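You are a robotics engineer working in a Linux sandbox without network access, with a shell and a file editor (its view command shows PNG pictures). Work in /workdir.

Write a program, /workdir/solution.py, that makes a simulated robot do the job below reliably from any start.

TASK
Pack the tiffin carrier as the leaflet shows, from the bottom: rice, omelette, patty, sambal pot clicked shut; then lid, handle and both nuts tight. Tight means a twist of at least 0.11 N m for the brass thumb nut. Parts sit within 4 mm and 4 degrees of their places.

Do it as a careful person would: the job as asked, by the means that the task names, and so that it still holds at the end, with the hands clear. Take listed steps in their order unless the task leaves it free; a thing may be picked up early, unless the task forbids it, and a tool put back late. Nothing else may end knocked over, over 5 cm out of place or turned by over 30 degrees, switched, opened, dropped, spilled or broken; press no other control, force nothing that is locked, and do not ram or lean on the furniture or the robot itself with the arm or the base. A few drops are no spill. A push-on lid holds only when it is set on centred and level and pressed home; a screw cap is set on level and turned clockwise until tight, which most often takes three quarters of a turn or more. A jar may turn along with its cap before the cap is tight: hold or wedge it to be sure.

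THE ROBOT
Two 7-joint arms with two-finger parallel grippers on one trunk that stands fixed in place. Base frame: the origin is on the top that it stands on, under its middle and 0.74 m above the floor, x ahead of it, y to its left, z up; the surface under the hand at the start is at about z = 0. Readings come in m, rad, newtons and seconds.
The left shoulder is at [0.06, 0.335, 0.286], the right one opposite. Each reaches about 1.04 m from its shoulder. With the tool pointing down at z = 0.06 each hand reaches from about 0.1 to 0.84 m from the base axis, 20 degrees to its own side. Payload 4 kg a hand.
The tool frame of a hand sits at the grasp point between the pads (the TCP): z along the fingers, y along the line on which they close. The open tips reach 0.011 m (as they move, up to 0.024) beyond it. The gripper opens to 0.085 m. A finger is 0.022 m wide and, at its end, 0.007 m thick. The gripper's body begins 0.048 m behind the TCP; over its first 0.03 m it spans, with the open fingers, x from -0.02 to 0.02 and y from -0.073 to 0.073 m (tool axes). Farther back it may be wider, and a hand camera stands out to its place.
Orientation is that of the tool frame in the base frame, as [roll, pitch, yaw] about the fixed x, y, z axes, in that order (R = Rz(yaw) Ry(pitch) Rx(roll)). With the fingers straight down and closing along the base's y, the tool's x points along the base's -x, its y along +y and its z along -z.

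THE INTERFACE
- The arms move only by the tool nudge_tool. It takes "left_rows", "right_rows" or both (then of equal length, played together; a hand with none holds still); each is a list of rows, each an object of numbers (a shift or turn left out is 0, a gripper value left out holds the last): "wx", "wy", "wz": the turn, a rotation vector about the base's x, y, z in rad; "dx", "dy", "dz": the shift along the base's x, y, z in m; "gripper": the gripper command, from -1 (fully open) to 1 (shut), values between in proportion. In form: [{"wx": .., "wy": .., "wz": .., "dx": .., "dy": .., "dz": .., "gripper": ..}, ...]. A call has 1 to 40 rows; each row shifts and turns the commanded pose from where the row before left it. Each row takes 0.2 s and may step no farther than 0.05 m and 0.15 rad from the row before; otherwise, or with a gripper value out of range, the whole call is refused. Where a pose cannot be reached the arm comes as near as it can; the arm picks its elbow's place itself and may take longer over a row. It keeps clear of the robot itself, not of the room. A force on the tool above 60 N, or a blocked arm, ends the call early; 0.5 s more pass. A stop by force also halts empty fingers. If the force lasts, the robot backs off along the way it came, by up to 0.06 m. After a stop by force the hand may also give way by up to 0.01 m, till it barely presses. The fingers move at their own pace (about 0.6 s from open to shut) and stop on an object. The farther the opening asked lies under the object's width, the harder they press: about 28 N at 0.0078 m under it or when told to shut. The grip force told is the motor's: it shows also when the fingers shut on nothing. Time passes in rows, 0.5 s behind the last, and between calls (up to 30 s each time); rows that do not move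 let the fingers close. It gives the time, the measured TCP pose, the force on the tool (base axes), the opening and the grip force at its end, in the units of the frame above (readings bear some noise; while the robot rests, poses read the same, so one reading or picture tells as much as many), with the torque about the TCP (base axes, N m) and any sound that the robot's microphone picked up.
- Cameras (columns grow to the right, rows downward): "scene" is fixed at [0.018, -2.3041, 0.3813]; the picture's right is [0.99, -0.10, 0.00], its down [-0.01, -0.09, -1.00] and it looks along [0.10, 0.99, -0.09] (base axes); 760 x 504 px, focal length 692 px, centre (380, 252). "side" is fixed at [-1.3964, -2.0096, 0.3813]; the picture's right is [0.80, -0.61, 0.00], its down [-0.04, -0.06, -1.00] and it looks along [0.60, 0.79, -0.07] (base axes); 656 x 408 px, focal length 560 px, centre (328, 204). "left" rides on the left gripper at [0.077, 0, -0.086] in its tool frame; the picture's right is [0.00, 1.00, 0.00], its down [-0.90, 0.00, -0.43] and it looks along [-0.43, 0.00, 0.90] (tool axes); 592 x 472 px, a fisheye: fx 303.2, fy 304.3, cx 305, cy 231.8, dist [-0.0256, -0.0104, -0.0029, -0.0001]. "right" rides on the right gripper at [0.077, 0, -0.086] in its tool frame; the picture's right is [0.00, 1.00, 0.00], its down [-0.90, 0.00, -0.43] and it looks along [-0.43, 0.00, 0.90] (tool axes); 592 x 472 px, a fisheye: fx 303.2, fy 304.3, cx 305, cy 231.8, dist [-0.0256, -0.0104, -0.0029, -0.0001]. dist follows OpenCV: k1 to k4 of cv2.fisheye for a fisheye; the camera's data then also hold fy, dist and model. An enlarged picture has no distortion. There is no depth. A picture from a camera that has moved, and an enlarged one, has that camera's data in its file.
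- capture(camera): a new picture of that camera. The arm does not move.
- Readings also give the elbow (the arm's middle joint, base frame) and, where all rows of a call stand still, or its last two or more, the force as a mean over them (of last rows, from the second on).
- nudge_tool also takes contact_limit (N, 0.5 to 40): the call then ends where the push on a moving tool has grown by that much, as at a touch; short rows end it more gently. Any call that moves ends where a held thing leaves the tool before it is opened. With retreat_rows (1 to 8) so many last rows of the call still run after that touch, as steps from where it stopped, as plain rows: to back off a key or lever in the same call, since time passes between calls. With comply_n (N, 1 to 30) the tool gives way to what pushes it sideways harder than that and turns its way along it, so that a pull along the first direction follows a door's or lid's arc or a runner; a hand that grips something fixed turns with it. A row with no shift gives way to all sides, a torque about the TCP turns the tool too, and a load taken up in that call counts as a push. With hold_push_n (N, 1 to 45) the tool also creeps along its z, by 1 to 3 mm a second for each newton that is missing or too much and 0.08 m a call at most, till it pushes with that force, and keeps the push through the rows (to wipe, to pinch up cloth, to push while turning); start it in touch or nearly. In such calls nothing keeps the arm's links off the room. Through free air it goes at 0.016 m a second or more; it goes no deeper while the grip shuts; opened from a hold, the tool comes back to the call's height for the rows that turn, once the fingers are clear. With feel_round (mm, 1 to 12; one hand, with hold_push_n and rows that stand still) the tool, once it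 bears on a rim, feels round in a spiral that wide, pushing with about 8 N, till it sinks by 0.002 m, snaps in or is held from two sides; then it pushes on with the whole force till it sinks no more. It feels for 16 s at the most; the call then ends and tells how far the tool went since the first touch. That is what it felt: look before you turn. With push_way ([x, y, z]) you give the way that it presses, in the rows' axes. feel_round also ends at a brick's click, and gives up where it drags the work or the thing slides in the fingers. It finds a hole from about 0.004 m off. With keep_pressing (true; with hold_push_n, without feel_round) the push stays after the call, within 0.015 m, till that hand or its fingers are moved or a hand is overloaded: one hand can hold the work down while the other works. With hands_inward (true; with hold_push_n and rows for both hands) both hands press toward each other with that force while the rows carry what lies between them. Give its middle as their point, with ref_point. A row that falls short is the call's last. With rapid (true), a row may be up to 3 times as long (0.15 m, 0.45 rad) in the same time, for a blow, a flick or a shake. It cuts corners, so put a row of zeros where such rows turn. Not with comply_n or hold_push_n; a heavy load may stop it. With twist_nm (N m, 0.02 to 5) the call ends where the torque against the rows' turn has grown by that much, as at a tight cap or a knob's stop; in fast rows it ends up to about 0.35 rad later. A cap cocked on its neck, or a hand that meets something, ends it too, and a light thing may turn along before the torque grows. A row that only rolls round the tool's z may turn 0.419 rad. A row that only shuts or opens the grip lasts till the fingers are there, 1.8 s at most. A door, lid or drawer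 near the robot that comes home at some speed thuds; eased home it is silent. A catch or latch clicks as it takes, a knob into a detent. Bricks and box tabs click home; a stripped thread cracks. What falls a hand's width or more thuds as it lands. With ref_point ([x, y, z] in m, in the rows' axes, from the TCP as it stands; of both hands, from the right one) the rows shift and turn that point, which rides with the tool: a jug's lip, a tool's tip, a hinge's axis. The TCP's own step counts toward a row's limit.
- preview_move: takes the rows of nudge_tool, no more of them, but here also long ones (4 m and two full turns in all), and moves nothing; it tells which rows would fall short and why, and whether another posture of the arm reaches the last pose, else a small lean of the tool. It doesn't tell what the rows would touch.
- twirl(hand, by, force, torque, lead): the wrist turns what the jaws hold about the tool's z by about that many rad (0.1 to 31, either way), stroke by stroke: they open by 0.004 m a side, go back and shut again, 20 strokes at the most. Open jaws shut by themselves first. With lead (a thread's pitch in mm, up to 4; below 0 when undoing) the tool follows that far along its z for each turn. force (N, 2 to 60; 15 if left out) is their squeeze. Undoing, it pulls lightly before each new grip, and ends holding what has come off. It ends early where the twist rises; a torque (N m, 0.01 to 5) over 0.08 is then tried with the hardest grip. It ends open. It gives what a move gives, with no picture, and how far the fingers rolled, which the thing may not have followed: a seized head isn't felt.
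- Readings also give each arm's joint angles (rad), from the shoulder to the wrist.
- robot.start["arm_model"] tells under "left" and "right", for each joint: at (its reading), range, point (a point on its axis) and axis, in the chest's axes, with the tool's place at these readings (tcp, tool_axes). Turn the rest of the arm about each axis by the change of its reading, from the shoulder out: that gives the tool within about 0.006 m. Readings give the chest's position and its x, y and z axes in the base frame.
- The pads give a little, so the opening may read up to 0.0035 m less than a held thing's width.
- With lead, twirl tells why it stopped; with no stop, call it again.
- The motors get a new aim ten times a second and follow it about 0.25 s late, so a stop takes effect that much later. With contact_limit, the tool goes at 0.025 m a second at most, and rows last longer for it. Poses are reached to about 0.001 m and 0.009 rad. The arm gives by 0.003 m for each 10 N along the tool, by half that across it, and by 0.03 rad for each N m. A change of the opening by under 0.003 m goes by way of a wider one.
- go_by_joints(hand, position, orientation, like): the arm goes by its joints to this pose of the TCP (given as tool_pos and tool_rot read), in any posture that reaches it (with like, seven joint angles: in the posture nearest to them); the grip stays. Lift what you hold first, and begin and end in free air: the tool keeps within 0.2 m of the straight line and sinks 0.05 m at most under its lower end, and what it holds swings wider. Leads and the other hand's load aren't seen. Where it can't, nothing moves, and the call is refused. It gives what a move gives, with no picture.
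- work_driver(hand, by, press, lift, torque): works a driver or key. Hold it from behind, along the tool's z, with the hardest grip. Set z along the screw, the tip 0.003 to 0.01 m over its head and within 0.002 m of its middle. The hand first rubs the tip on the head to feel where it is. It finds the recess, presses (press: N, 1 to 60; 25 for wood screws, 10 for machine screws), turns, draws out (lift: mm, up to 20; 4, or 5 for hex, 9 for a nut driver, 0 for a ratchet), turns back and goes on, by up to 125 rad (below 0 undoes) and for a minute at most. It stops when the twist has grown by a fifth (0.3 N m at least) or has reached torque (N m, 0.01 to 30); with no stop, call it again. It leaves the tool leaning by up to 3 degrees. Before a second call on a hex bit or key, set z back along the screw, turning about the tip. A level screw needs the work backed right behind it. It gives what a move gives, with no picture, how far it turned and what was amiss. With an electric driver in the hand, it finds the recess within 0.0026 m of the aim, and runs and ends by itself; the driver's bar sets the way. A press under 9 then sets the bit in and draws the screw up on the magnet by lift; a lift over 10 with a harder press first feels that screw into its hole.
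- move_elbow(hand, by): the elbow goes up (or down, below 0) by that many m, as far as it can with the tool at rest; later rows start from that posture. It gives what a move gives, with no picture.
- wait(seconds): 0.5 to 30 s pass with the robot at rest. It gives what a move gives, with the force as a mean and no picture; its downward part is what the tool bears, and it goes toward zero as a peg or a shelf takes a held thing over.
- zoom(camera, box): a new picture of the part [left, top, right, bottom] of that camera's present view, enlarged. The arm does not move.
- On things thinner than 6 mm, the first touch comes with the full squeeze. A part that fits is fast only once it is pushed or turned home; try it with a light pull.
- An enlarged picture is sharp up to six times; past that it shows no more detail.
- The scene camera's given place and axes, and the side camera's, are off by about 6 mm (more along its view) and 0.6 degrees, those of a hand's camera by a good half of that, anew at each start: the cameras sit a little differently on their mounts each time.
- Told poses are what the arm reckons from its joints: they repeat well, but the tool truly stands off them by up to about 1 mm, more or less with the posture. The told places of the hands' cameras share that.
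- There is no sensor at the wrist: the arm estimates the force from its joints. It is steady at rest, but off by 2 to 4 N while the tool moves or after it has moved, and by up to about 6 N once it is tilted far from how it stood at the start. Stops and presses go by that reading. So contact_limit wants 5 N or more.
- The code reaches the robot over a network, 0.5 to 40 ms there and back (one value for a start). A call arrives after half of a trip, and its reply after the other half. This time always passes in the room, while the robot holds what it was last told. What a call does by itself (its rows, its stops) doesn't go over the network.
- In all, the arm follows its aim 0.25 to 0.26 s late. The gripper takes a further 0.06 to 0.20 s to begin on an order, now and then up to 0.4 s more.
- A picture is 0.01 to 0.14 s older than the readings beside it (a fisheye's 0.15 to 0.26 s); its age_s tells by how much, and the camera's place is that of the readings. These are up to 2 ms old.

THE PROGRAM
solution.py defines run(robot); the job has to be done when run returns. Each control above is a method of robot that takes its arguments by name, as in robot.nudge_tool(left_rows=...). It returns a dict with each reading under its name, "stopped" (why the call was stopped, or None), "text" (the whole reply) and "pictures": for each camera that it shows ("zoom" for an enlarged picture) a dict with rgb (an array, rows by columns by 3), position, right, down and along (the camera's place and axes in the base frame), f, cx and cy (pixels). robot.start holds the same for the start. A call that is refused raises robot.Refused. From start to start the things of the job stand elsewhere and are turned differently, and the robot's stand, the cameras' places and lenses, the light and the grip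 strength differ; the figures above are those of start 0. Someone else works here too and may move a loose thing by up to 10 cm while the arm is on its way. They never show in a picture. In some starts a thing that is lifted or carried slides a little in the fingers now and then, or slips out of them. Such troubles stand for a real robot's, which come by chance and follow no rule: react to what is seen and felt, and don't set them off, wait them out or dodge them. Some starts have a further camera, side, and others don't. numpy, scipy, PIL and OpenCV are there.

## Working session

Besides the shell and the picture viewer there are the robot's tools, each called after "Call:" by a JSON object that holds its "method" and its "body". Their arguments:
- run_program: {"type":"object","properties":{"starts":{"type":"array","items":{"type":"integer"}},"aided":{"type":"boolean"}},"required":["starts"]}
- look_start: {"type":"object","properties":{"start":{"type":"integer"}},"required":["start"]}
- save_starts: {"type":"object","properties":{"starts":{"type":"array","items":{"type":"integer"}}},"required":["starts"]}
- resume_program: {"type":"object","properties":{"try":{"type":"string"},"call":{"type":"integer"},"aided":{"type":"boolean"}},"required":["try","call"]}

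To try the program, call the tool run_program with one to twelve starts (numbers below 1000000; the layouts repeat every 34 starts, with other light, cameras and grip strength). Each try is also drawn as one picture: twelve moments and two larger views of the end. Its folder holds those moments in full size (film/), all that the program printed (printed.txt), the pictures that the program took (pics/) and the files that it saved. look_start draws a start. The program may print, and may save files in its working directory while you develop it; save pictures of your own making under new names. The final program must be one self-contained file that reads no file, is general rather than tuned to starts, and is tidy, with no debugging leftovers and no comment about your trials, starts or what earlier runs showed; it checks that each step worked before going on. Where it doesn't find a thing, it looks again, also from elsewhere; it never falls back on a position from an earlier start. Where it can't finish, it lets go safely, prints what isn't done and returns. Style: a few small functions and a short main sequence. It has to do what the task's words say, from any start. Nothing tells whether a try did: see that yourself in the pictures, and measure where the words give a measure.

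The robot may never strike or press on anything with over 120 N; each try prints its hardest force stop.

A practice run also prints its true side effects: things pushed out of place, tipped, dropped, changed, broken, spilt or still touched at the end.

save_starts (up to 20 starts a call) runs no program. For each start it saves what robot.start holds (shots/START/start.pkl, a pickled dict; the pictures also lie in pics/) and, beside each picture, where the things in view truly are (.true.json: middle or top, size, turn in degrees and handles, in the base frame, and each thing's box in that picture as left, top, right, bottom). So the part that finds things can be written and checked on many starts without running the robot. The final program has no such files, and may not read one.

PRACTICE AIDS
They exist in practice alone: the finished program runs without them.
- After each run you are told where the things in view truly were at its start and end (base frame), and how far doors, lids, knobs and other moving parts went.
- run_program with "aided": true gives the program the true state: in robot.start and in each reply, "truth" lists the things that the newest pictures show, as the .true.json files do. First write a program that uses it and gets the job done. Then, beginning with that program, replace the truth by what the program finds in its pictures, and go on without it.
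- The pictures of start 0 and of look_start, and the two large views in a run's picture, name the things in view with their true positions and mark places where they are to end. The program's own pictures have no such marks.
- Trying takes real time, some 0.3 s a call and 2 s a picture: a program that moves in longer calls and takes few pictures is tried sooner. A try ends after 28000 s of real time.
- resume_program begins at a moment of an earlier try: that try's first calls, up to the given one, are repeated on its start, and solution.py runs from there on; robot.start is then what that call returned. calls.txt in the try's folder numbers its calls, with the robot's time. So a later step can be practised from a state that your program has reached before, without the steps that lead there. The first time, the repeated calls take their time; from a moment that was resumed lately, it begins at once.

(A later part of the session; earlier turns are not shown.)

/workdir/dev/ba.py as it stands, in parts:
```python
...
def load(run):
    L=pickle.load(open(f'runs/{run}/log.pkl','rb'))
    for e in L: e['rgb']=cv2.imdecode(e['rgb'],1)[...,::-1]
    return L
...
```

Call:
{"method": "run_program", "body": {"starts": [3,4,5,7,9,10,31,33,13,17,26,28], "aided": true}}

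```text
start 3: the program ran to its end; ended at 1452 s after 814 calls; force stops 0; side effects: none; picture: runs/012_start3/film.png
truly, at the start (base frame, m): tiffin frame middle [0.323, 0.112, 0.119], turned -90.0 degrees; enamel tin middle [0.288, 0.311, 0.031], turned -5.0 degrees; enamel tin middle [0.437, 0.288, 0.031], turned 89.0 degrees; enamel tin middle [0.164, -0.059, 0.029], turned 85.0 degrees; enamel tin middle [0.388, -0.072, 0.031], turned 35.0 degrees; rice mound middle [0.165, 0.106, 0.021], turned -79.0 degrees; spring onion omelette middle [0.295, 0.495, 0.017], turned 11.0 degrees; potato patty middle [0.397, -0.387, 0.011], turned -174.0 degrees; sambal pot middle [0.492, -0.329, 0.02], turned -31.0 degrees; enamel lid middle [0.491, 0.476, 0.02], turned 117.0 degrees; carrying handle middle [0.453, 0.112, 0.032], turned -90.0 degrees; sambal pot lid middle [0.191, -0.315, 0.014], turned 123.0 degrees; brass thumb nut middle [0.192, -0.394, 0.008], turned -70.0 degrees; brass thumb nut middle [0.394, -0.307, 0.016], turned -5.0 degrees; beige prep board middle [0.338, 0.112, 0.004], turned -90.0 degrees; tiffin leaflet middle [0.628, 0.099, 0.133], turned -91.0 degrees
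truly, at the end (base frame, m): tiffin frame middle [0.323, 0.112, 0.119], turned -90.0 degrees; enamel tin middle [0.322, 0.113, 0.036], turned 90.0 degrees; enamel tin middle [0.323, 0.113, 0.078], turned 89.0 degrees; enamel tin middle [0.323, 0.112, 0.12], turned 90.0 degrees; enamel tin middle [0.322, 0.113, 0.162], turned 89.0 degrees; rice mound middle [0.322, 0.114, 0.032], turned -149.0 degrees; spring onion omelette middle [0.322, 0.114, 0.067], turned -49.0 degrees; potato patty middle [0.323, 0.113, 0.111], turned -104.0 degrees; sambal pot middle [0.322, 0.113, 0.155], turned 28.0 degrees; enamel lid middle [0.323, 0.112, 0.192], turned 57.0 degrees; carrying handle middle [0.324, 0.113, 0.228], turned -91.0 degrees; sambal pot lid middle [0.322, 0.113, 0.166], turned 22.0 degrees; brass thumb nut middle [0.323, 0.178, 0.225], turned -41.0 degrees; orange t-shirt middle [0.284, -0.742, 0.01], its own corners (two of the hem, then the upper outer ends) [[0.492, -0.909, 0.002], [0.489, -0.601, 0.014], [0.261, -0.627, 0.012], [0.259, -0.874, 0.004]], the middle of its top edge [0.083, -0.727, 0.013], 63% lying open
real 3371 s, robot 1452 s, calls 814, cpu 76, seated 13 []

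start 4: the program ran to its end; ended at 1889 s after 1047 calls; force stops 0; side effects: none; picture: runs/012_start4/film.png
truly, at the start (base frame, m): tiffin frame middle [0.247, 0.039, 0.119], turned 142.0 degrees; enamel tin middle [0.185, 0.219, 0.031], turned -10.0 degrees; enamel tin middle [0.413, 0.212, 0.031], turned -90.0 degrees; enamel tin middle [0.139, -0.16, 0.027], turned 144.0 degrees; enamel tin middle [0.534, -0.294, 0.028], turned -79.0 degrees; rice mound middle [0.16, 0.364, 0.02], turned 157.0 degrees; spring onion omelette middle [0.16, 0.529, 0.009], turned 108.0 degrees; potato patty middle [0.173, -0.39, 0.017], turned -106.0 degrees; sambal pot middle [0.408, -0.259, 0.02], turned -19.0 degrees; enamel lid middle [0.487, 0.423, 0.02], turned -14.0 degrees; carrying handle middle [0.453, 0.012, 0.032], turned -90.0 degrees; sambal pot lid middle [0.413, -0.141, 0.014], turned -110.0 degrees; brass thumb nut middle [0.356, -0.47, 0.008], turned -88.0 degrees; brass thumb nut middle [0.342, -0.252, 0.016], turned -60.0 degrees; beige prep board middle [0.338, 0.012, 0.004], turned -90.0 degrees; tiffin leaflet middle [0.623, 0.032, 0.133], turned -92.0 degrees
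truly, at the end (base frame, m): tiffin frame middle [0.247, 0.036, 0.119], turned 142.0 degrees; enamel tin middle [0.247, 0.037, 0.036], turned 142.0 degrees; enamel tin middle [0.247, 0.036, 0.078], turned -38.0 degrees; enamel tin middle [0.247, 0.036, 0.12], turned 142.0 degrees; enamel tin middle [0.247, 0.036, 0.162], turned -38.0 degrees; rice mound middle [0.247, 0.037, 0.032], turned -51.0 degrees; spring onion omelette middle [0.247, 0.036, 0.067], turned -30.0 degrees; potato patty middle [0.248, 0.036, 0.111], turned 116.0 degrees; sambal pot middle [0.249, 0.036, 0.155], turned 52.0 degrees; enamel lid middle [0.247, 0.036, 0.192], turned -59.0 degrees; carrying handle middle [0.246, 0.036, 0.228], turned -38.0 degrees; sambal pot lid middle [0.249, 0.036, 0.166], turned -59.0 degrees; brass thumb nut middle [0.298, -0.005, 0.225], turned 50.0 degrees; brass thumb nut middle [0.195, 0.077, 0.225], turned 12.0 degrees; orange t-shirt middle [0.284, -0.842, 0.01], its own corners (two of the hem, then the upper outer ends) [[0.492, -1.009, 0.002], [0.489, -0.701, 0.014], [0.261, -0.727, 0.012], [0.259, -0.974, 0.004]], the middle of its top edge [0.083, -0.827, 0.013], 63% lying open
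real 4026 s, robot 1888 s, calls 1047, cpu 157, seated 13 ['the tin has caught on a rod', 'the fingers have no proper hold on the rice', 'stopped in row 1 (left hand): the held thing left t', 'the rice is not where it was']

start 5: the program ran to its end; ended at 1889 s after 1061 calls; force stops 0; side effects: none; picture: runs/012_start5/film.png
truly, at the start (base frame, m): tiffin frame middle [0.342, 0.029, 0.119], turned -27.0 degrees; enamel tin middle [0.253, 0.206, 0.031], turned -90.0 degrees; enamel tin middle [0.408, 0.205, 0.031], turned -90.0 degrees; enamel tin middle [0.167, -0.179, 0.031], turned 47.0 degrees; enamel tin middle [0.425, -0.202, 0.031], turned 100.0 degrees; rice mound middle [0.202, 0.409, 0.024], turned -116.0 degrees; spring onion omelette middle [0.309, 0.367, 0.017], turned -161.0 degrees; potato patty middle [0.184, -0.4, 0.019], turned 147.0 degrees; sambal pot middle [0.379, -0.411, 0.02], turned -72.0 degrees; enamel lid middle [0.481, 0.466, 0.018], turned 106.0 degrees; carrying handle middle [0.473, 0.017, 0.032], turned -84.0 degrees; sambal pot lid middle [0.295, -0.464, 0.01], turned -104.0 degrees; brass thumb nut middle [0.487, -0.392, 0.016], turned 42.0 degrees; brass thumb nut middle [0.582, -0.301, 0.008], turned -114.0 degrees; tiffin leaflet middle [0.626, 0.03, 0.133], turned -90.0 degrees; beige prep board middle [0.332, 0.005, 0.004], turned -90.0 degrees
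truly, at the end (base frame, m): tiffin frame middle [0.341, 0.029, 0.119], turned -27.0 degrees; enamel tin middle [0.342, 0.028, 0.036], turned -28.0 degrees; enamel tin middle [0.342, 0.029, 0.078], turned 152.0 degrees; enamel tin middle [0.341, 0.029, 0.12], turned 152.0 degrees; enamel tin middle [0.342, 0.028, 0.162], turned -27.0 degrees; rice mound middle [0.341, 0.028, 0.032], turned 91.0 degrees; spring onion omelette middle [0.341, 0.029, 0.067], turned 102.0 degrees; potato patty middle [0.342, 0.029, 0.111], turned 50.0 degrees; sambal pot middle [0.344, 0.03, 0.155], turned -30.0 degrees; enamel lid middle [0.342, 0.028, 0.192], turned 29.0 degrees; carrying handle middle [0.341, 0.029, 0.228], turned -28.0 degrees; sambal pot lid middle [0.344, 0.03, 0.166], turned -12.0 degrees; brass thumb nut middle [0.283, 0.059, 0.225], turned -176.0 degrees; orange t-shirt middle [0.284, -0.842, 0.01], its own corners (two of the hem, then the upper outer ends) [[0.492, -1.009, 0.002], [0.489, -0.701, 0.014], [0.261, -0.727, 0.012], [0.259, -0.974, 0.004]], the middle of its top edge [0.083, -0.827, 0.013], 63% lying open
real 4309 s, robot 1889 s, calls 1061, cpu 124, seated 13 ['stopped (left hand): the held thing left the tool; ', 'stopped in row 4 (left hand): the held thing left t', 'the tin has caught on a rod', 'the tin does not come to its seat']

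start 7: the program ran to its end; ended at 523 s after 361 calls; force stops 0; side effects: none; picture: runs/012_start7/film.png
truly, at the start (base frame, m): tiffin frame middle [0.161, -0.061, 0.119], turned -126.0 degrees; enamel tin middle [0.163, 0.159, 0.031], turned 174.0 degrees; enamel tin middle [0.353, 0.102, 0.031], turned 2.0 degrees; enamel tin middle [0.204, -0.246, 0.031], turned -91.0 degrees; enamel tin middle [0.359, -0.226, 0.031], turned 176.0 degrees; rice mound middle [0.334, 0.211, 0.024], turned 163.0 degrees; spring onion omelette middle [0.264, 0.415, 0.014], turned -26.0 degrees; potato patty middle [0.012, -0.218, 0.011], turned 31.0 degrees; sambal pot middle [0.327, -0.328, 0.02], turned -13.0 degrees; enamel lid middle [0.389, 0.337, 0.02], turned 91.0 degrees; carrying handle middle [0.363, -0.02, 0.032], turned 158.0 degrees; sambal pot lid middle [0.403, -0.486, 0.014], turned 139.0 degrees; brass thumb nut middle [0.268, -0.517, 0.008], turned -101.0 degrees; brass thumb nut middle [0.533, -0.408, 0.008], turned -91.0 degrees; tiffin leaflet middle [0.58, -0.062, 0.133], turned -88.0 degrees; beige prep board middle [0.286, -0.047, 0.004], turned -91.0 degrees
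truly, at the end (base frame, m): tiffin frame middle [0.161, -0.061, 0.119], turned -126.0 degrees; enamel tin middle [0.162, -0.061, 0.036], turned 53.0 degrees; enamel tin middle [0.162, -0.062, 0.078], turned 54.0 degrees; enamel tin middle [0.162, -0.061, 0.12], turned -127.0 degrees; enamel tin middle [0.359, -0.226, 0.031], turned 176.0 degrees; rice mound middle [0.161, -0.059, 0.032], turned 147.0 degrees; spring onion omelette middle [0.161, -0.061, 0.067], turned -42.0 degrees; potato patty middle [0.012, -0.217, 0.011], turned 30.0 degrees; sambal pot middle [0.327, -0.328, 0.02], turned -13.0 degrees; enamel lid middle [0.389, 0.337, 0.02], turned 91.0 degrees; carrying handle middle [0.363, -0.02, 0.032], turned 158.0 degrees; sambal pot lid middle [0.403, -0.486, 0.014], turned 139.0 degrees; brass thumb nut middle [0.268, -0.517, 0.008], turned -101.0 degrees; brass thumb nut middle [0.533, -0.408, 0.008], turned -91.0 degrees
real 1085 s, robot 523 s, calls 361, cpu 36, seated 5 ['the right arm fell short', 'the right arm fell short', 'the right arm fell short', 'the right arm fell short']

start 9: the program ran to its end; ended at 1705 s after 954 calls; force stops 0; side effects: none; picture: runs/012_start9/film.png
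truly, at the start (base frame, m): tiffin frame middle [0.323, 0.012, 0.119], turned -90.0 degrees; enamel tin middle [0.258, 0.212, 0.031], turned -90.0 degrees; enamel tin middle [0.413, 0.212, 0.031], turned -90.0 degrees; enamel tin middle [0.162, -0.158, 0.029], turned 169.0 degrees; enamel tin middle [0.433, -0.208, 0.031], turned 105.0 degrees; rice mound middle [0.17, 0.345, 0.022], turned -107.0 degrees; spring onion omelette middle [0.267, 0.459, 0.017], turned -46.0 degrees; potato patty middle [0.17, -0.314, 0.017], turned 146.0 degrees; sambal pot middle [0.29, -0.115, 0.02], turned -80.0 degrees; enamel lid middle [0.465, 0.442, 0.02], turned 168.0 degrees; carrying handle middle [0.494, 0.008, 0.032], turned -84.0 degrees; sambal pot lid middle [0.207, -0.452, 0.011], turned 70.0 degrees; brass thumb nut middle [0.439, -0.031, 0.016], turned -178.0 degrees; brass thumb nut middle [0.512, -0.388, 0.012], turned 94.0 degrees; beige prep board middle [0.338, 0.012, 0.004], turned -90.0 degrees; tiffin leaflet middle [0.628, -0.004, 0.133], turned -91.0 degrees
truly, at the end (base frame, m): tiffin frame middle [0.323, 0.012, 0.119], turned -90.0 degrees; enamel tin middle [0.324, 0.012, 0.036], turned -90.0 degrees; enamel tin middle [0.324, 0.011, 0.078], turned -90.0 degrees; enamel tin middle [0.323, 0.012, 0.12], turned 90.0 degrees; enamel tin middle [0.323, 0.012, 0.162], turned -90.0 degrees; rice mound middle [0.323, 0.012, 0.032], turned -167.0 degrees; spring onion omelette middle [0.322, 0.011, 0.067], turned -108.0 degrees; potato patty middle [0.324, 0.013, 0.111], turned -34.0 degrees; sambal pot middle [0.323, 0.012, 0.155], turned -41.0 degrees; enamel lid middle [0.322, 0.012, 0.192], turned 98.0 degrees; carrying handle middle [0.323,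 0.012, 0.228], turned 89.0 degrees; sambal pot lid middle [0.323, 0.012, 0.166], turned -151.0 degrees; brass thumb nut middle [0.323, 0.078, 0.225], turned -133.0 degrees; brass thumb nut middle [0.323, -0.054, 0.225], turned -84.0 degrees; orange t-shirt middle [0.284, -0.842, 0.01], its own corners (two of the hem, then the upper outer ends) [[0.492, -1.009, 0.002], [0.489, -0.701, 0.014], [0.261, -0.727, 0.012], [0.259, -0.974, 0.004]], the middle of its top edge [0.083, -0.827, 0.013], 63% lying open
real 3631 s, robot 1705 s, calls 954, cpu 100, seated 13 ['the fingers have no proper hold on the tin', 'stopped in row 1 (right hand): the held thing left ', 'the handle has caught on a rod']

start 10: the program ran to its end; ended at 635 s after 356 calls; force stops 0; side effects: none; picture: runs/012_start10/film.png
truly, at the start (base frame, m): tiffin frame middle [0.313, -0.075, 0.119], turned -179.0 degrees; enamel tin middle [0.169, 0.135, 0.03], turned 169.0 degrees; enamel tin middle [0.413, 0.112, 0.031], turned -90.0 degrees; enamel tin middle [0.258, -0.255, 0.031], turned 91.0 degrees; enamel tin middle [0.413, -0.288, 0.031], turned -90.0 degrees; rice mound middle [0.149, 0.262, 0.016], turned -114.0 degrees; spring onion omelette middle [0.247, 0.345, 0.017], turned 36.0 degrees; potato patty middle [0.18, -0.466, 0.019], turned 23.0 degrees; sambal pot middle [0.123, -0.206, 0.012], turned -67.0 degrees; enamel lid middle [0.481, 0.337, 0.02], turned 119.0 degrees; carrying handle middle [0.463, -0.114, 0.032], turned -72.0 degrees; sambal pot lid middle [0.331, -0.543, 0.012], turned -123.0 degrees; brass thumb nut middle [0.282, -0.384, 0.016], turned 9.0 degrees; brass thumb nut middle [0.485, -0.512, 0.016], turned 139.0 degrees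; tiffin leaflet middle [0.623, -0.081, 0.133], turned -92.0 degrees; beige prep board middle [0.338, -0.088, 0.004], turned -90.0 degrees
truly, at the end (base frame, m): tiffin frame middle [0.313, -0.075, 0.119], turned -179.0 degrees; enamel tin middle [0.312, -0.074, 0.036], turned 2.0 degrees; enamel tin middle [0.413, 0.112, 0.031], turned -90.0 degrees; enamel tin middle [0.258, -0.255, 0.031], turned 91.0 degrees; enamel tin middle [0.413, -0.288, 0.031], turned -90.0 degrees; rice mound middle [0.149, 0.257, 0.016], turned -106.0 degrees; spring onion omelette middle [0.247, 0.345, 0.017], turned 36.0 degrees; potato patty middle [0.18, -0.466, 0.019], turned 23.0 degrees; sambal pot middle [0.123, -0.206, 0.012], turned -67.0 degrees; enamel lid middle [0.481, 0.337, 0.02], turned 119.0 degrees; carrying handle middle [0.463, -0.114, 0.032], turned -72.0 degrees; sambal pot lid middle [0.331, -0.543, 0.012], turned -123.0 degrees; brass thumb nut middle [0.282, -0.384, 0.016], turned 9.0 degrees; brass thumb nut middle [0.485, -0.512, 0.016], turned 139.0 degrees
real 1151 s, robot 635 s, calls 356, cpu 111, seated 1 ['stopped in row 5 (left hand): the held thing left t', 'stopped in row 4 (left hand): the held thing left t', 'stopped in row 3 (left hand): the held thing left t', 'stopped in row 3 (left hand): the held thing left t']

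start 31: the program ran to its end; ended at 1923 s after 1057 calls; force stops 0; side effects: none; picture: runs/012_start31/film.png
truly, at the start (base frame, m): tiffin frame middle [0.373, 0.115, 0.119], turned -69.0 degrees; enamel tin middle [0.206, 0.31, 0.031], turned -93.0 degrees; enamel tin middle [0.378, 0.3, 0.031], turned 10.0 degrees; enamel tin middle [0.234, -0.079, 0.031], turned 5.0 degrees; enamel tin middle [0.415, -0.119, 0.031], turned 6.0 degrees; rice mound middle [0.145, 0.489, 0.02], turned 130.0 degrees; spring onion omelette middle [0.299, 0.537, 0.017], turned 46.0 degrees; potato patty middle [0.322, -0.409, 0.011], turned -173.0 degrees; sambal pot middle [0.372, -0.29, 0.02], turned -164.0 degrees; enamel lid middle [0.445, 0.515, 0.02], turned -158.0 degrees; carrying handle middle [0.491, 0.172, 0.032], turned 91.0 degrees; sambal pot lid middle [0.171, -0.244, 0.012], turned -87.0 degrees; brass thumb nut middle [0.492, -0.291, 0.016], turned 160.0 degrees; brass thumb nut middle [0.203, -0.319, 0.016], turned -125.0 degrees; beige prep board middle [0.335, 0.104, 0.004], turned -89.0 degrees; tiffin leaflet middle [0.623, 0.132, 0.133], turned -92.0 degrees
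truly, at the end (base frame, m): tiffin frame middle [0.372, 0.115, 0.119], turned -71.0 degrees; enamel tin middle [0.372, 0.115, 0.036], turned -71.0 degrees; enamel tin middle [0.372, 0.115, 0.078], turned -72.0 degrees; enamel tin middle [0.372, 0.115, 0.12], turned -72.0 degrees; enamel tin middle [0.372, 0.116, 0.162], turned 108.0 degrees; rice mound middle [0.371, 0.116, 0.032], turned -134.0 degrees; spring onion omelette middle [0.37, 0.115, 0.067], turned -29.0 degrees; potato patty middle [0.373, 0.116, 0.111], turned -95.0 degrees; sambal pot middle [0.374, 0.118, 0.155], turned -123.0 degrees; enamel lid middle [0.372, 0.115, 0.192], turned 146.0 degrees; carrying handle middle [0.372, 0.115, 0.228], turned 109.0 degrees; sambal pot lid middle [0.374, 0.118, 0.166], turned -154.0 degrees; brass thumb nut middle [0.394, 0.053, 0.225], turned -139.0 degrees; brass thumb nut middle [0.351, 0.178, 0.225], turned 133.0 degrees; orange t-shirt middle [0.284, -0.742, 0.01], its own corners (two of the hem, then the upper outer ends) [[0.492, -0.909, 0.002], [0.489, -0.601, 0.014], [0.261, -0.627, 0.012], [0.259, -0.874, 0.004]], the middle of its top edge [0.083, -0.727, 0.013], 63% lying open
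real 4033 s, robot 1923 s, calls 1057, cpu 156, seated 13 ['the fingers have no proper hold on the rice', 'stopped in row 1 (left hand): the held thing left t', 'the fingers have no proper hold on the rice', 'stopped in row 1 (left hand): the held thing left t']

start 33: the program ran to its end; ended at 1392 s after 791 calls; force stops 0; side effects: none; picture: runs/012_start33/film.png
truly, at the start (base frame, m): tiffin frame middle [0.309, 0.008, 0.119], turned -90.0 degrees; enamel tin middle [0.267, 0.208, 0.031], turned -82.0 degrees; enamel tin middle [0.399, 0.208, 0.031], turned -90.0 degrees; enamel tin middle [0.245, -0.193, 0.031], turned -90.0 degrees; enamel tin middle [0.4, -0.192, 0.031], turned -90.0 degrees; rice mound middle [0.061, 0.167, 0.016], turned 60.0 degrees; spring onion omelette middle [0.307, 0.522, 0.009], turned 116.0 degrees; potato patty middle [0.278, -0.456, 0.015], turned 27.0 degrees; sambal pot middle [0.149, -0.053, 0.017], turned -61.0 degrees; enamel lid middle [0.477, 0.464, 0.019], turned 107.0 degrees; carrying handle middle [0.439, 0.008, 0.032], turned -90.0 degrees; sambal pot lid middle [0.575, -0.389, 0.006], turned 142.0 degrees; brass thumb nut middle [0.214, -0.451, 0.011], turned -62.0 degrees; brass thumb nut middle [0.37, -0.362, 0.016], turned 112.0 degrees; beige prep board middle [0.324, 0.008, 0.004], turned -90.0 degrees; tiffin leaflet middle [0.614, -0.034, 0.133], turned -93.0 degrees
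truly, at the end (base frame, m): tiffin frame middle [0.309, 0.008, 0.119], turned -90.0 degrees; enamel tin middle [0.31, 0.007, 0.036], turned -90.0 degrees; enamel tin middle [0.309, 0.009, 0.078], turned -90.0 degrees; enamel tin middle [0.31, 0.007, 0.12], turned -90.0 degrees; enamel tin middle [0.309, 0.008, 0.162], turned -90.0 degrees; rice mound middle [0.309, 0.006, 0.032], turned -50.0 degrees; spring onion omelette middle [0.309, 0.008, 0.067], turned 47.0 degrees; potato patty middle [0.309, 0.007, 0.111], turned 129.0 degrees; sambal pot middle [0.308, 0.007, 0.155], turned -18.0 degrees; enamel lid middle [0.309, 0.008, 0.192], turned 27.0 degrees; carrying handle middle [0.31, 0.008, 0.228], turned -90.0 degrees; sambal pot lid middle [0.308, 0.007, 0.166], turned -147.0 degrees; brass thumb nut middle [0.309, 0.074, 0.225], turned 17.0 degrees; brass thumb nut middle [0.309, -0.058, 0.225], turned 157.0 degrees; orange t-shirt middle [0.284, -0.842, 0.01], its own corners (two of the hem, then the upper outer ends) [[0.492, -1.009, 0.002], [0.489, -0.701, 0.014], [0.261, -0.727, 0.012], [0.259, -0.974, 0.004]], the middle of its top edge [0.083, -0.827, 0.013], 63% lying open
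real 3319 s, robot 1392 s, calls 791, cpu 78, seated 13 []

start 13: the program ran to its end; ended at 1531 s after 867 calls; force stops 0; side effects: none; picture: runs/012_start13/film.png
truly, at the start (base frame, m): tiffin frame middle [0.28, 0.066, 0.119], turned 97.0 degrees; enamel tin middle [0.2, 0.224, 0.031], turned 180.0 degrees; enamel tin middle [0.415, 0.246, 0.031], turned 9.0 degrees; enamel tin middle [0.184, -0.199, 0.031], turned -157.0 degrees; enamel tin middle [0.413, -0.188, 0.031], turned -90.0 degrees; rice mound middle [0.314, 0.51, 0.016], turned 156.0 degrees; spring onion omelette middle [0.259, 0.392, 0.017], turned -135.0 degrees; potato patty middle [0.156, -0.505, 0.011], turned 139.0 degrees; sambal pot middle [0.367, -0.511, 0.012], turned 159.0 degrees; enamel lid middle [0.614, 0.362, 0.012], turned -3.0 degrees; carrying handle middle [0.453, 0.012, 0.032], turned -90.0 degrees; sambal pot lid middle [0.297, -0.364, 0.014], turned -96.0 degrees; brass thumb nut middle [0.179, -0.323, 0.016], turned 91.0 degrees; brass thumb nut middle [0.621, -0.373, 0.008], turned 113.0 degrees; beige prep board middle [0.338, 0.012, 0.004], turned -90.0 degrees; tiffin leaflet middle [0.625, -0.026, 0.133], turned -92.0 degrees
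truly, at the end (base frame, m): tiffin frame middle [0.28, 0.066, 0.119], turned 96.0 degrees; enamel tin middle [0.281, 0.066, 0.036], turned -84.0 degrees; enamel tin middle [0.281, 0.067, 0.078], turned -84.0 degrees; enamel tin middle [0.28, 0.066, 0.12], turned -83.0 degrees; enamel tin middle [0.28, 0.066, 0.162], turned -83.0 degrees; rice mound middle [0.28, 0.066, 0.032], turned 103.0 degrees; spring onion omelette middle [0.28, 0.067, 0.067], turned -178.0 degrees; potato patty middle [0.281, 0.066, 0.111], turned -101.0 degrees; enamel lid middle [0.281, 0.067, 0.192], turned -106.0 degrees; carrying handle middle [0.281, 0.067, 0.228], turned -83.0 degrees; sambal pot lid middle [0.281, 0.066, 0.166], turned -12.0 degrees; brass thumb nut middle [0.273, 0.132, 0.225], turned -63.0 degrees; brass thumb nut middle [0.288, 0.001, 0.225], turned -129.0 degrees; orange t-shirt middle [0.284, -0.842, 0.01], its own corners (two of the hem, then the upper outer ends) [[0.492, -1.009, 0.002], [0.489, -0.701, 0.014], [0.261, -0.727, 0.012], [0.259, -0.974, 0.004]], the middle of its top edge [0.083, -0.827, 0.013], 63% lying open
real 3399 s, robot 1531 s, calls 867, cpu 92, seated 13 ['stopped in row 4 (right hand): the held thing left ', 'stopped (right hand): the held thing left the tool;']

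start 17: the program ran to its end; ended at 1544 s after 884 calls; force stops 0; side effects: none; picture: runs/012_start17/film.png
truly, at the start (base frame, m): tiffin frame middle [0.25, -0.201, 0.119], turned 31.0 degrees; enamel tin middle [0.253, 0.054, 0.031], turned -120.0 degrees; enamel tin middle [0.413, 0.022, 0.031], turned -89.0 degrees; enamel tin middle [0.177, -0.533, 0.03], turned -78.0 degrees; enamel tin middle [0.419, -0.378, 0.031], turned -89.0 degrees; rice mound middle [0.15, 0.21, 0.02], turned -146.0 degrees; spring onion omelette middle [0.282, 0.315, 0.009], turned 69.0 degrees; potato patty middle [0.502, -0.679, 0.011], turned -58.0 degrees; sambal pot middle [0.597, -0.466, 0.012], turned -138.0 degrees; enamel lid middle [0.495, 0.203, 0.02], turned -8.0 degrees; carrying handle middle [0.456, -0.178, 0.032], turned -89.0 degrees; sambal pot lid middle [0.523, -0.593, 0.01], turned -14.0 degrees; brass thumb nut middle [0.289, -0.427, 0.016], turned -171.0 degrees; brass thumb nut middle [0.35, -0.737, 0.008], turned 180.0 degrees; tiffin leaflet middle [0.626, -0.174, 0.133], turned -92.0 degrees; beige prep board middle [0.341, -0.179, 0.004], turned -89.0 degrees
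truly, at the end (base frame, m): tiffin frame middle [0.25, -0.201, 0.119], turned 30.0 degrees; enamel tin middle [0.251, -0.202, 0.036], turned -150.0 degrees; enamel tin middle [0.252, -0.202, 0.078], turned -150.0 degrees; enamel tin middle [0.252, -0.202, 0.12], turned 30.0 degrees; enamel tin middle [0.251, -0.201, 0.162], turned 30.0 degrees; rice mound middle [0.251, -0.201, 0.032], turned -76.0 degrees; spring onion omelette middle [0.252, -0.202, 0.067], turned -45.0 degrees; potato patty middle [0.252, -0.202, 0.111], turned 33.0 degrees; sambal pot middle [0.252, -0.2, 0.155], turned -88.0 degrees; enamel lid middle [0.251, -0.202, 0.192], turned -83.0 degrees; carrying handle middle [0.25, -0.202, 0.228], turned -149.0 degrees; sambal pot lid middle [0.252, -0.2, 0.166], turned 36.0 degrees; brass thumb nut middle [0.307, -0.168, 0.225], turned -113.0 degrees; brass thumb nut middle [0.193, -0.235, 0.225], turned -100.0 degrees
real 3549 s, robot 1544 s, calls 884, cpu 110, seated 13 ['the tin is not where it was']

start 26: the program ran to its end; ended at 1427 s after 820 calls; force stops 0; side effects: none; picture: runs/012_start26/film.png
truly, at the start (base frame, m): tiffin frame middle [0.271, -0.002, 0.119], turned -85.0 degrees; enamel tin middle [0.218, 0.212, 0.031], turned -21.0 degrees; enamel tin middle [0.409, 0.227, 0.031], turned -89.0 degrees; enamel tin middle [0.199, -0.211, 0.031], turned -28.0 degrees; enamel tin middle [0.415, -0.173, 0.031], turned -89.0 degrees; rice mound middle [0.319, 0.369, 0.024], turned 91.0 degrees; spring onion omelette middle [0.254, 0.457, 0.017], turned 86.0 degrees; potato patty middle [0.448, -0.502, 0.011], turned -79.0 degrees; sambal pot middle [0.501, -0.305, 0.02], turned -97.0 degrees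; enamel lid middle [0.506, 0.443, 0.018], turned -24.0 degrees; carrying handle middle [0.452, 0.028, 0.032], turned -89.0 degrees; sambal pot lid middle [0.293, -0.343, 0.014], turned -59.0 degrees; brass thumb nut middle [0.499, -0.395, 0.016], turned -167.0 degrees; brass thumb nut middle [0.188, -0.41, 0.016], turned -24.0 degrees; tiffin leaflet middle [0.628, 0.029, 0.133], turned -88.0 degrees; beige prep board middle [0.337, 0.026, 0.004], turned -89.0 degrees
truly, at the end (base frame, m): tiffin frame middle [0.271, -0.002, 0.119], turned -85.0 degrees; enamel tin middle [0.272, -0.001, 0.036], turned -85.0 degrees; enamel tin middle [0.271, -0.001, 0.078], turned -85.0 degrees; enamel tin middle [0.271, -0.002, 0.12], turned -85.0 degrees; enamel tin middle [0.272, -0.002, 0.162], turned -85.0 degrees; rice mound middle [0.271, -0.001, 0.032], turned 56.0 degrees; spring onion omelette middle [0.27, -0.001, 0.067], turned 20.0 degrees; potato patty middle [0.272, -0.002, 0.111], turned -6.0 degrees; sambal pot middle [0.272, 0.0, 0.155], turned -41.0 degrees; enamel lid middle [0.271, -0.001, 0.192], turned -89.0 degrees; carrying handle middle [0.271, -0.002, 0.228], turned -85.0 degrees; sambal pot lid middle [0.272, 0.0, 0.166], turned 7.0 degrees; brass thumb nut middle [0.277, -0.068, 0.225], turned -102.0 degrees; brass thumb nut middle [0.266, 0.064, 0.225], turned 72.0 degrees; orange t-shirt middle [0.284, -0.842, 0.01], its own corners (two of the hem, then the upper outer ends) [[0.492, -1.009, 0.002], [0.489, -0.701, 0.014], [0.261, -0.727, 0.012], [0.259, -0.974, 0.004]], the middle of its top edge [0.083, -0.827, 0.013], 63% lying open
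real 3574 s, robot 1427 s, calls 820, cpu 74, seated 13 []

start 28: the program ran to its end; ended at 966 s after 636 calls; force stops 0; side effects: none; picture: runs/012_start28/film.png
truly, at the start (base frame, m): tiffin frame middle [0.302, -0.051, 0.119], turned 58.0 degrees; enamel tin middle [0.248, 0.14, 0.031], turned 96.0 degrees; enamel tin middle [0.431, 0.185, 0.031], turned 87.0 degrees; enamel tin middle [0.258, -0.238, 0.031], turned -90.0 degrees; enamel tin middle [0.413, -0.238, 0.031], turned -90.0 degrees; rice mound middle [0.382, 0.374, 0.024], turned 71.0 degrees; spring onion omelette middle [0.583, 0.261, 0.009], turned 140.0 degrees; potato patty middle [0.033, -0.232, 0.011], turned 125.0 degrees; sambal pot middle [0.405, -0.359, 0.02], turned 49.0 degrees; enamel lid middle [0.229, 0.4, 0.02], turned 99.0 degrees; carrying handle middle [0.481, -0.067, 0.032], turned -76.0 degrees; sambal pot lid middle [0.245, -0.365, 0.014], turned -164.0 degrees; brass thumb nut middle [0.54, -0.489, 0.008], turned 166.0 degrees; brass thumb nut middle [0.146, -0.533, 0.008], turned -128.0 degrees; tiffin leaflet middle [0.633, -0.03, 0.133], turned -90.0 degrees; beige prep board middle [0.338, -0.038, 0.004], turned -90.0 degrees
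truly, at the end (base frame, m): tiffin frame middle [0.302, -0.051, 0.119], turned 58.0 degrees; enamel tin middle [0.302, -0.05, 0.036], turned 58.0 degrees; enamel tin middle [0.302, -0.051, 0.078], turned 59.0 degrees; enamel tin middle [0.301, -0.051, 0.12], turned -122.0 degrees; enamel tin middle [0.302, -0.05, 0.162], turned -122.0 degrees; rice mound middle [0.303, -0.052, 0.032], turned 2.0 degrees; potato patty middle [0.3, -0.051, 0.111], turned -117.0 degrees; sambal pot middle [0.307, -0.052, 0.155], turned 95.0 degrees; enamel lid middle [0.229, 0.4, 0.02], turned 99.0 degrees; carrying handle middle [0.481, -0.067, 0.032], turned -76.0 degrees; sambal pot lid middle [0.433, -0.277, 0.014], turned -147.0 degrees; brass thumb nut middle [0.54, -0.489, 0.008], turned 166.0 degrees; brass thumb nut middle [0.146, -0.533, 0.008], turned -128.0 degrees
real 2053 s, robot 966 s, calls 636, cpu 80, seated 8 ['stopped in row 5 (left hand): the held thing left t', 'stopped (right hand): the held thing left the tool;', 'the fingers have no proper hold on the pot lid', 'the fingers have no proper hold on the pot lid']
```

```bash
cd /workdir; for r in runs/012_*; do echo $r $(grep -c ' seated ' $r/out.txt); grep '^Trouble' $r/out.txt | cut -c10-90 | uniq -c; done; grep -h TWIST runs/012_*/out.txt | cut -c1-200
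```

```text
runs/012_start10 1
      1 stopped in row 5 (left hand): the held thing left the tool; the commanded pose is
      1 stopped in row 4 (left hand): the held thing left the tool; the commanded pose is
      2 stopped in row 3 (left hand): the held thing left the tool; the commanded pose is
      5 stopped in row 4 (left hand): the held thing left the tool; the commanded pose is
runs/012_start13 13
      1 stopped in row 4 (right hand): the held thing left the tool; the commanded pose i
      1 stopped (right hand): the held thing left the tool; the commanded pose is now the
runs/012_start17 13
      1 the tin is not where it was
runs/012_start26 13
runs/012_start28 8
      1 stopped in row 5 (left hand): the held thing left the tool; the commanded pose is
      1 stopped (right hand): the held thing left the tool; the commanded pose is now the
      7 the fingers have no proper hold on the pot lid
runs/012_start3 13
runs/012_start31 13
      1 the fingers have no proper hold on the rice
      1 stopped in row 1 (left hand): the held thing left the tool; the commanded pose is
      1 the fingers have no proper hold on the rice
      1 stopped in row 1 (left hand): the held thing left the tool; the commanded pose is
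      2 stopped (left hand): the held thing left the tool; the commanded pose is now the 
      1 the tin is not where it was
runs/012_start33 13
runs/012_start4 13
      1 the tin has caught on a rod
      1 the fingers have no proper hold on the rice
      1 stopped in row 1 (left hand): the held thing left the tool; the commanded pose is
      1 the rice is not where it was
      1 stopped in row 5 (right hand): the held thing left the tool; the commanded pose i
      1 the fingers have no proper hold on the tin
      1 stopped in row 1 (right hand): the held thing left the tool; the commanded pose i
      1 stopped in row 6 (left hand): the held thing left the tool; the commanded pose is
runs/012_start5 13
      1 stopped (left hand): the held thing left the tool; the commanded pose is now the 
      1 stopped in row 4 (left hand): the held thing left the tool; the commanded pose is
      1 the tin has caught on a rod
      1 the tin does not come to its seat
      1 stopped in row 7 (right hand): the held thing left the tool; the commanded pose i
      1 the fingers have no proper hold on the nut
      1 stopped in row 1 (right hand): the held thing left the tool; the commanded pose i
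runs/012_start7 5
      8 the right arm fell short
runs/012_start9 13
      1 the fingers have no proper hold on the tin
      1 stopped in row 1 (right hand): the held thing left the tool; the commanded pose i
      1 the handle has caught on a rod
[845 1499s] TWIST -0.3:0.09 -1.3:0.11 -1.8:0.10 -2.7:0.04 -3.1:0.00 -4.0:-0.07 -4.9:-0.07 -5.6:-0.05 -6.1:-0.13 -6.9:-0.13
[859 1516s] TWIST -0.3:0.19 -0.9:0.32
[859 1508s] TWIST -0.1:0.16 -1.0:0.20 -1.5:0.21 -2.2:0.15 -2.8:0.17 -3.7:0.27
[876 1529s] TWIST -0.5:0.10 -1.3:0.15 -1.8:0.15 -2.4:0.09 -2.9:0.05 -3.7:0.27
[797 1393s] TWIST -0.7:-0.14 -1.3:-0.20 -2.0:-0.14 -2.8:-0.01 -3.3:-0.04 -4.2:-0.03 -4.7:-0.15 -5.5:-0.12 -6.2:-0.02 -6.7:0.01
[812 1412s] TWIST -0.2:0.10 -0.9:0.18 -1.5:0.42
[788 1416s] TWIST -0.3:0.12 -1.3:0.13 -1.5:0.15 -2.6:0.07 -3.3:0.03 -4.0:0.14 -4.7:0.07 -5.0:0.06 -6.1:0.00 -6.7:0.06
[805 1436s] TWIST -0.2:0.10 -0.7:0.26
[1027 1880s] TWIST -0.4:0.03 -1.1:0.01 -2.1:-0.07 -2.6:-0.07 -3.4:-0.04 -3.9:-0.10 -5.0:-0.08 -5.5:0.02 -6.0:0.11 -6.7:0.18
[1049 1908s] TWIST -0.2:0.02 -1.1:-0.05 -1.7:0.07 -2.1:0.14 -3.1:0.07 -3.6:0.13 -4.4:0.16 -5.0:0.16 -5.9:0.14 -6.6:0.13
[759 1346s] TWIST -0.6:0.06 -1.0:0.01 -1.9:0.08 -2.4:0.20 -2.9:0.23 -3.7:0.26
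[783 1377s] TWIST -0.3:0.11 -1.0:0.19 -1.8:0.12 -2.5:0.18 -2.9:0.18 -3.7:0.14 -4.3:0.05 -5.0:0.05 -5.8:0.09 -6.5:0.07
[1024 1854s] TWIST -0.5:0.08 -1.0:0.15 -1.7:0.15 -2.5:0.23 -3.2:0.27
[1039 1874s] TWIST -0.4:0.14 -1.1:0.15 -1.6:0.32
[1038 1856s] TWIST -0.1:0.14 -0.7:0.15 -1.2:0.14 -2.2:0.11 -2.8:0.10 -3.4:0.09 -4.1:0.06 -4.7:0.16 -5.4:0.12 -6.6:0.09
[1053 1875s] TWIST -0.3:0.21 -0.9:0.26
[923 1661s] TWIST -0.1:0.18 -1.0:0.25 -1.5:0.31
[946 1690s] TWIST -0.7:0.05 -1.3:0.13 -1.9:0.04 -2.6:0.09 -3.4:0.07 -4.1:0.13 -4.9:0.09 -5.3:0.04 -6.1:0.00 -7.0:0.03
```

```bash
cd /workdir; grep -h ONCARRIER runs/012_*/out.txt | awk '{k=$4" "$5; a[k]=a[k]" "$6"("$8")"} END{for(k in a) print k, a[k]}' | sort -k2,2 -k1,1 | cut -c1-330
```

```text
neg handle  0.22(5.6) 0.19(7.3) 0.20(2.1) 0.18(4.0) 0.21(2.9) 0.19(2.6) 0.18(0.7) 0.18(7.6) 0.15(5.8)
pos handle  0.48(0.3) 0.47(0.4) 0.54(0.7) 0.48(0.3) 0.51(0.6) 0.55(0.3) 0.50(0.4) 0.49(0.6) 0.42(0.6)
neg lid  0.39(2.3) 0.36(3.7) 0.36(3.7) 0.35(3.2) 0.33(3.1) 0.35(3.1) 0.38(3.2) 0.30(3.2) 0.40(2.7)
pos lid  0.92(0.3) 0.89(0.5) 0.92(0.2) 0.84(0.6) 0.87(0.5) 0.90(0.5) 0.87(0.3) 0.87(0.7) 0.78(0.4)
pos nut  0.65(0.6) 0.73(0.6) 0.74(0.8) 0.74(0.3) 0.70(0.9) 0.70(0.5) 0.67(0.5) 0.65(0.5) 0.72(1.9) 0.75(0.5) 0.66(0.6) 0.67(0.4) 0.71(0.4) 0.71(0.2) 0.68(0.5) 0.70(0.6) 0.69(0.5) 0.71(0.7)
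neg omelette  0.22(33.4) 0.22(24.1) 0.32(27.0) 0.30(23.3) 0.25(28.8) 0.22(23.7) 0.27(21.9) 0.24(24.7) 0.21(24.0) 0.25(24.8) 0.29(23.7)
pos omelette  0.98(0.7) 0.94(0.3) 0.90(0.2) 0.94(0.6) 0.94(0.9) 0.85(0.6) 0.93(0.1) 0.96(0.5) 0.95(0.4) 0.93(0.9) 0.91(1.2)
neg patty  0.21(23.1) 0.25(24.2) 0.24(24.4) 0.27(29.6) 0.25(32.5) 0.24(23.8) 0.27(24.0) 0.21(24.4) 0.32(25.3) 0.21(26.1) 0.25(24.4)
pos patty  0.90(0.2) 0.87(0.8) 0.87(1.2) 0.85(0.9) 0.90(1.5) 0.86(1.3) 0.90(0.6) 0.87(0.8) 0.81(0.5) 0.89(1.9)
neg pot_lid  0.49(4.4) 0.49(5.2) 0.53(5.0) 0.46(1.0) 0.45(5.2) 0.40(7.5) 0.44(5.0) 0.47(4.7) 0.46(5.6) 0.49(5.4)
pos pot_lid  0.84(1.1) 0.87(1.5) 0.76(1.6) 0.81(0.6) 0.96(1.5) 0.90(0.4) 0.86(0.4) 0.82(0.8) 0.83(1.4)
neg rice  0.47(27.2) 0.45(30.0) 0.47(30.3) 0.45(24.9) 0.43(22.4) 0.41(28.3) 0.43(23.6) 0.45(25.7) 0.44(26.6) 0.42(27.8) 0.40(25.6) 0.47(28.3)
pos rice  0.72(0.9) 0.74(0.8) 0.65(1.1) 0.73(1.0) 0.56(1.2) 0.51(1.7) 0.63(0.6) 0.77(1.0) 0.72(0.3) 0.65(1.1) 0.71(0.9)
neg sambal_pot  0.17(32.5) 0.27(26.7) 0.21(31.2) 0.16(26.5) 0.17(29.7) 0.18(26.8) 0.17(30.2) 0.21(26.7) 0.20(33.3) 0.22(28.0)
pos sambal_pot  0.82(0.7) 0.78(1.4) 0.77(0.6) 0.80(0.6) 0.74(1.0) 0.77(1.2) 0.75(0.4) 0.77(0.9) 0.77(2.7) 0.73(0.8)
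neg tin  0.24(3.9) 0.23(5.8) 0.15(7.8) 0.25(7.2) 0.22(6.9) 0.24(5.7) 0.27(5.0) 0.26(6.8) 0.17(5.2) 0.19(6.8) 0.16(6.9) 0.16(6.2) 0.18(6.8) 0.17(5.1) 0.16(6.7) 0.19(7.0) 0.17(6.4) 0.17(6.0) 0.18(6.8) 0.19(5.4) 0.17(7.2) 0.20(5.9) 0.18(6.7) 0.16(6.2) 0.22(5.7) 0.21(6.4) 0.16(4.5) 0.23(7.3) 0.17(4.9) 0.17(5.3) 0.15(5.6) 0.20(6.4)
pos tin  0.77(1.3) 0.77(1.6) 0.81(0.2) 0.80(0.1) 0.78(0.5) 0.77(0.5) 0.79(0.2) 0.86(0.9) 0.76(0.8) 0.71(0.3) 0.82(1.3) 0.82(0.9) 0.71(0.6) 0.78(0.6) 0.80(0.4) 0.84(0.9) 0.83(1.1) 0.70(0.5) 0.77(0.4) 0.75(0.5) 0.69(0.8) 0.85(0.9) 0.82(1.1) 0.84(1.3) 0.78(0.7) 0.79(1.1) 0.85(0.8) 0.80(1.3) 0.78(0.7) 0.82(1.1) 0.78(1.1) 0.75(0.6) 0
```

```bash
cd /workdir; python - <<'E'
import pickle,numpy as np,re
np.set_printoptions(precision=2,suppress=True,linewidth=200)
for r in ('012_start13','012_start26','012_start3'):
    L=pickle.load(open(f'runs/{r}/spy.pkl','rb')); print(r)
    tw=[i for i,(n,k,e) in enumerate(L) if n=='twirl']
    last=None
    for i in range(tw[-1]-4,len(L)):
        n,k,e=L[i]; T=e.get('truth')
        if not T: continue
        s=[(t['name'][:6],t['yaw'],[round(x*1e3,1) for x in t['centre']]) for t in T if t['name'] in('brass thumb nut','tiffin frame')]
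        h=k.get('hand') or ('left' if 'left_rows' in k else 'right')
        if s!=last: print(i,n,s,e.get('fingers rolled',''),'T',e.get(h+'_torque'),'yaw %.1f'%np.degrees(e[h+'_tool_rot'][2]) if h+'_tool_rot' in e else '')
        last=s
print([t for t in T if 'nut' in t['name']])
E
grep -h '!' runs/012_*/out.txt | cut -d'!' -f2 | cut -c1-60 | sed 's/row [0-9]*/row/' | sort | uniq -c | sort -rn | head -20
```

```text
012_start13
815 nudge_tool [('tiffin', 97.0, [280.0, 66.0, 119.0]), ('brass ', -63.0, [272.0, 132.0, 225.0]), ('brass ', 100.0, [288.0, 1.0, 226.0])]  T [-0.03, 0.06, 0.0] yaw 143.5
816 twirl [('tiffin', 97.0, [280.0, 66.0, 119.0]), ('brass ', -63.0, [272.0, 132.0, 225.0]), ('brass ', -58.0, [288.0, 1.0, 225.0])] 2.793 T [-0.05, 0.04, 0.01] yaw -16.7
819 twirl [('tiffin', 97.0, [280.0, 66.0, 119.0]), ('brass ', -63.0, [272.0, 132.0, 225.0]), ('brass ', -129.0, [288.0, 1.0, 225.0])] 1.257 T [-0.19, -0.09, 0.04] yaw 49.3
856 nudge_tool [('tiffin', 97.0, [280.0, 66.0, 119.0]), ('brass ', -63.0, [273.0, 132.0, 225.0]), ('brass ', -129.0, [288.0, 1.0, 225.0])]  T [0.03, 0.03, -0.06] yaw 66.0
859 nudge_tool [('tiffin', 96.0, [280.0, 66.0, 119.0]), ('brass ', -63.0, [273.0, 132.0, 225.0]), ('brass ', -129.0, [288.0, 1.0, 225.0])]  T [-0.05, -0.12, 0.24] yaw 65.1
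012_start26
768 nudge_tool [('tiffin', -85.0, [271.0, -2.0, 119.0]), ('brass ', -23.0, [277.0, -68.0, 225.0]), ('brass ', 73.0, [266.0, 64.0, 225.0])]  T [0.19, 0.22, -0.13] yaw 138.7
772 twirl [('tiffin', -85.0, [271.0, -2.0, 119.0]), ('brass ', -102.0, [277.0, -68.0, 225.0]), ('brass ', 73.0, [266.0, 64.0, 225.0])] 1.257 T [0.3, 0.01, -0.11] yaw 41.4
811 nudge_tool [('tiffin', -85.0, [271.0, -2.0, 119.0]), ('brass ', -102.0, [277.0, -68.0, 225.0]), ('brass ', 72.0, [266.0, 64.0, 225.0])]  T [0.21, 0.11, -0.12] yaw 62.2
012_start3
758 nudge_tool [('tiffin', -90.0, [323.0, 112.0, 119.0]), ('brass ', 124.0, [323.0, 46.0, 225.0])]  T [0.63, -0.4, 0.11] yaw 141.1
762 twirl [('tiffin', -90.0, [323.0, 112.0, 119.0]), ('brass ', 51.0, [323.0, 46.0, 225.0])] 1.257 T [0.15, -0.14, -0.07] yaw 48.6
795 zoom [('tiffin', -90.0, [323.0, 112.0, 119.0]), ('brass ', -41.0, [323.0, 178.0, 225.0])]  T None 
[{'name': 'brass thumb nut', 'centre': [0.323, 0.178, 0.225], 'size': [0.026, 0.025, 0.016], 'yaw': -41.0, 'tilt': 0, 'foot_top_z': [0.217, 0.233]}]
     19  nudge_tool  stopped in row (right hand): the held thing l
     18  twirl  the twist at the wrist rose to the torque asked for
     17  nudge_tool  stopped in row (left hand): the held thing le
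      7  nudge_tool snap stopped in row (right hand): the force on
      2  nudge_tool thud stopped in row (left hand): the held thin
      2  nudge_tool snap 
      2  go_by_joints thud stopped (right hand): the held thing left
      2  go_by_joints thud stopped (left hand): the held thing left 
      1  nudge_tool thud stopped in row (right hand): the held thi
      1  go_by_joints  stopped (left hand): the held thing left the 
```

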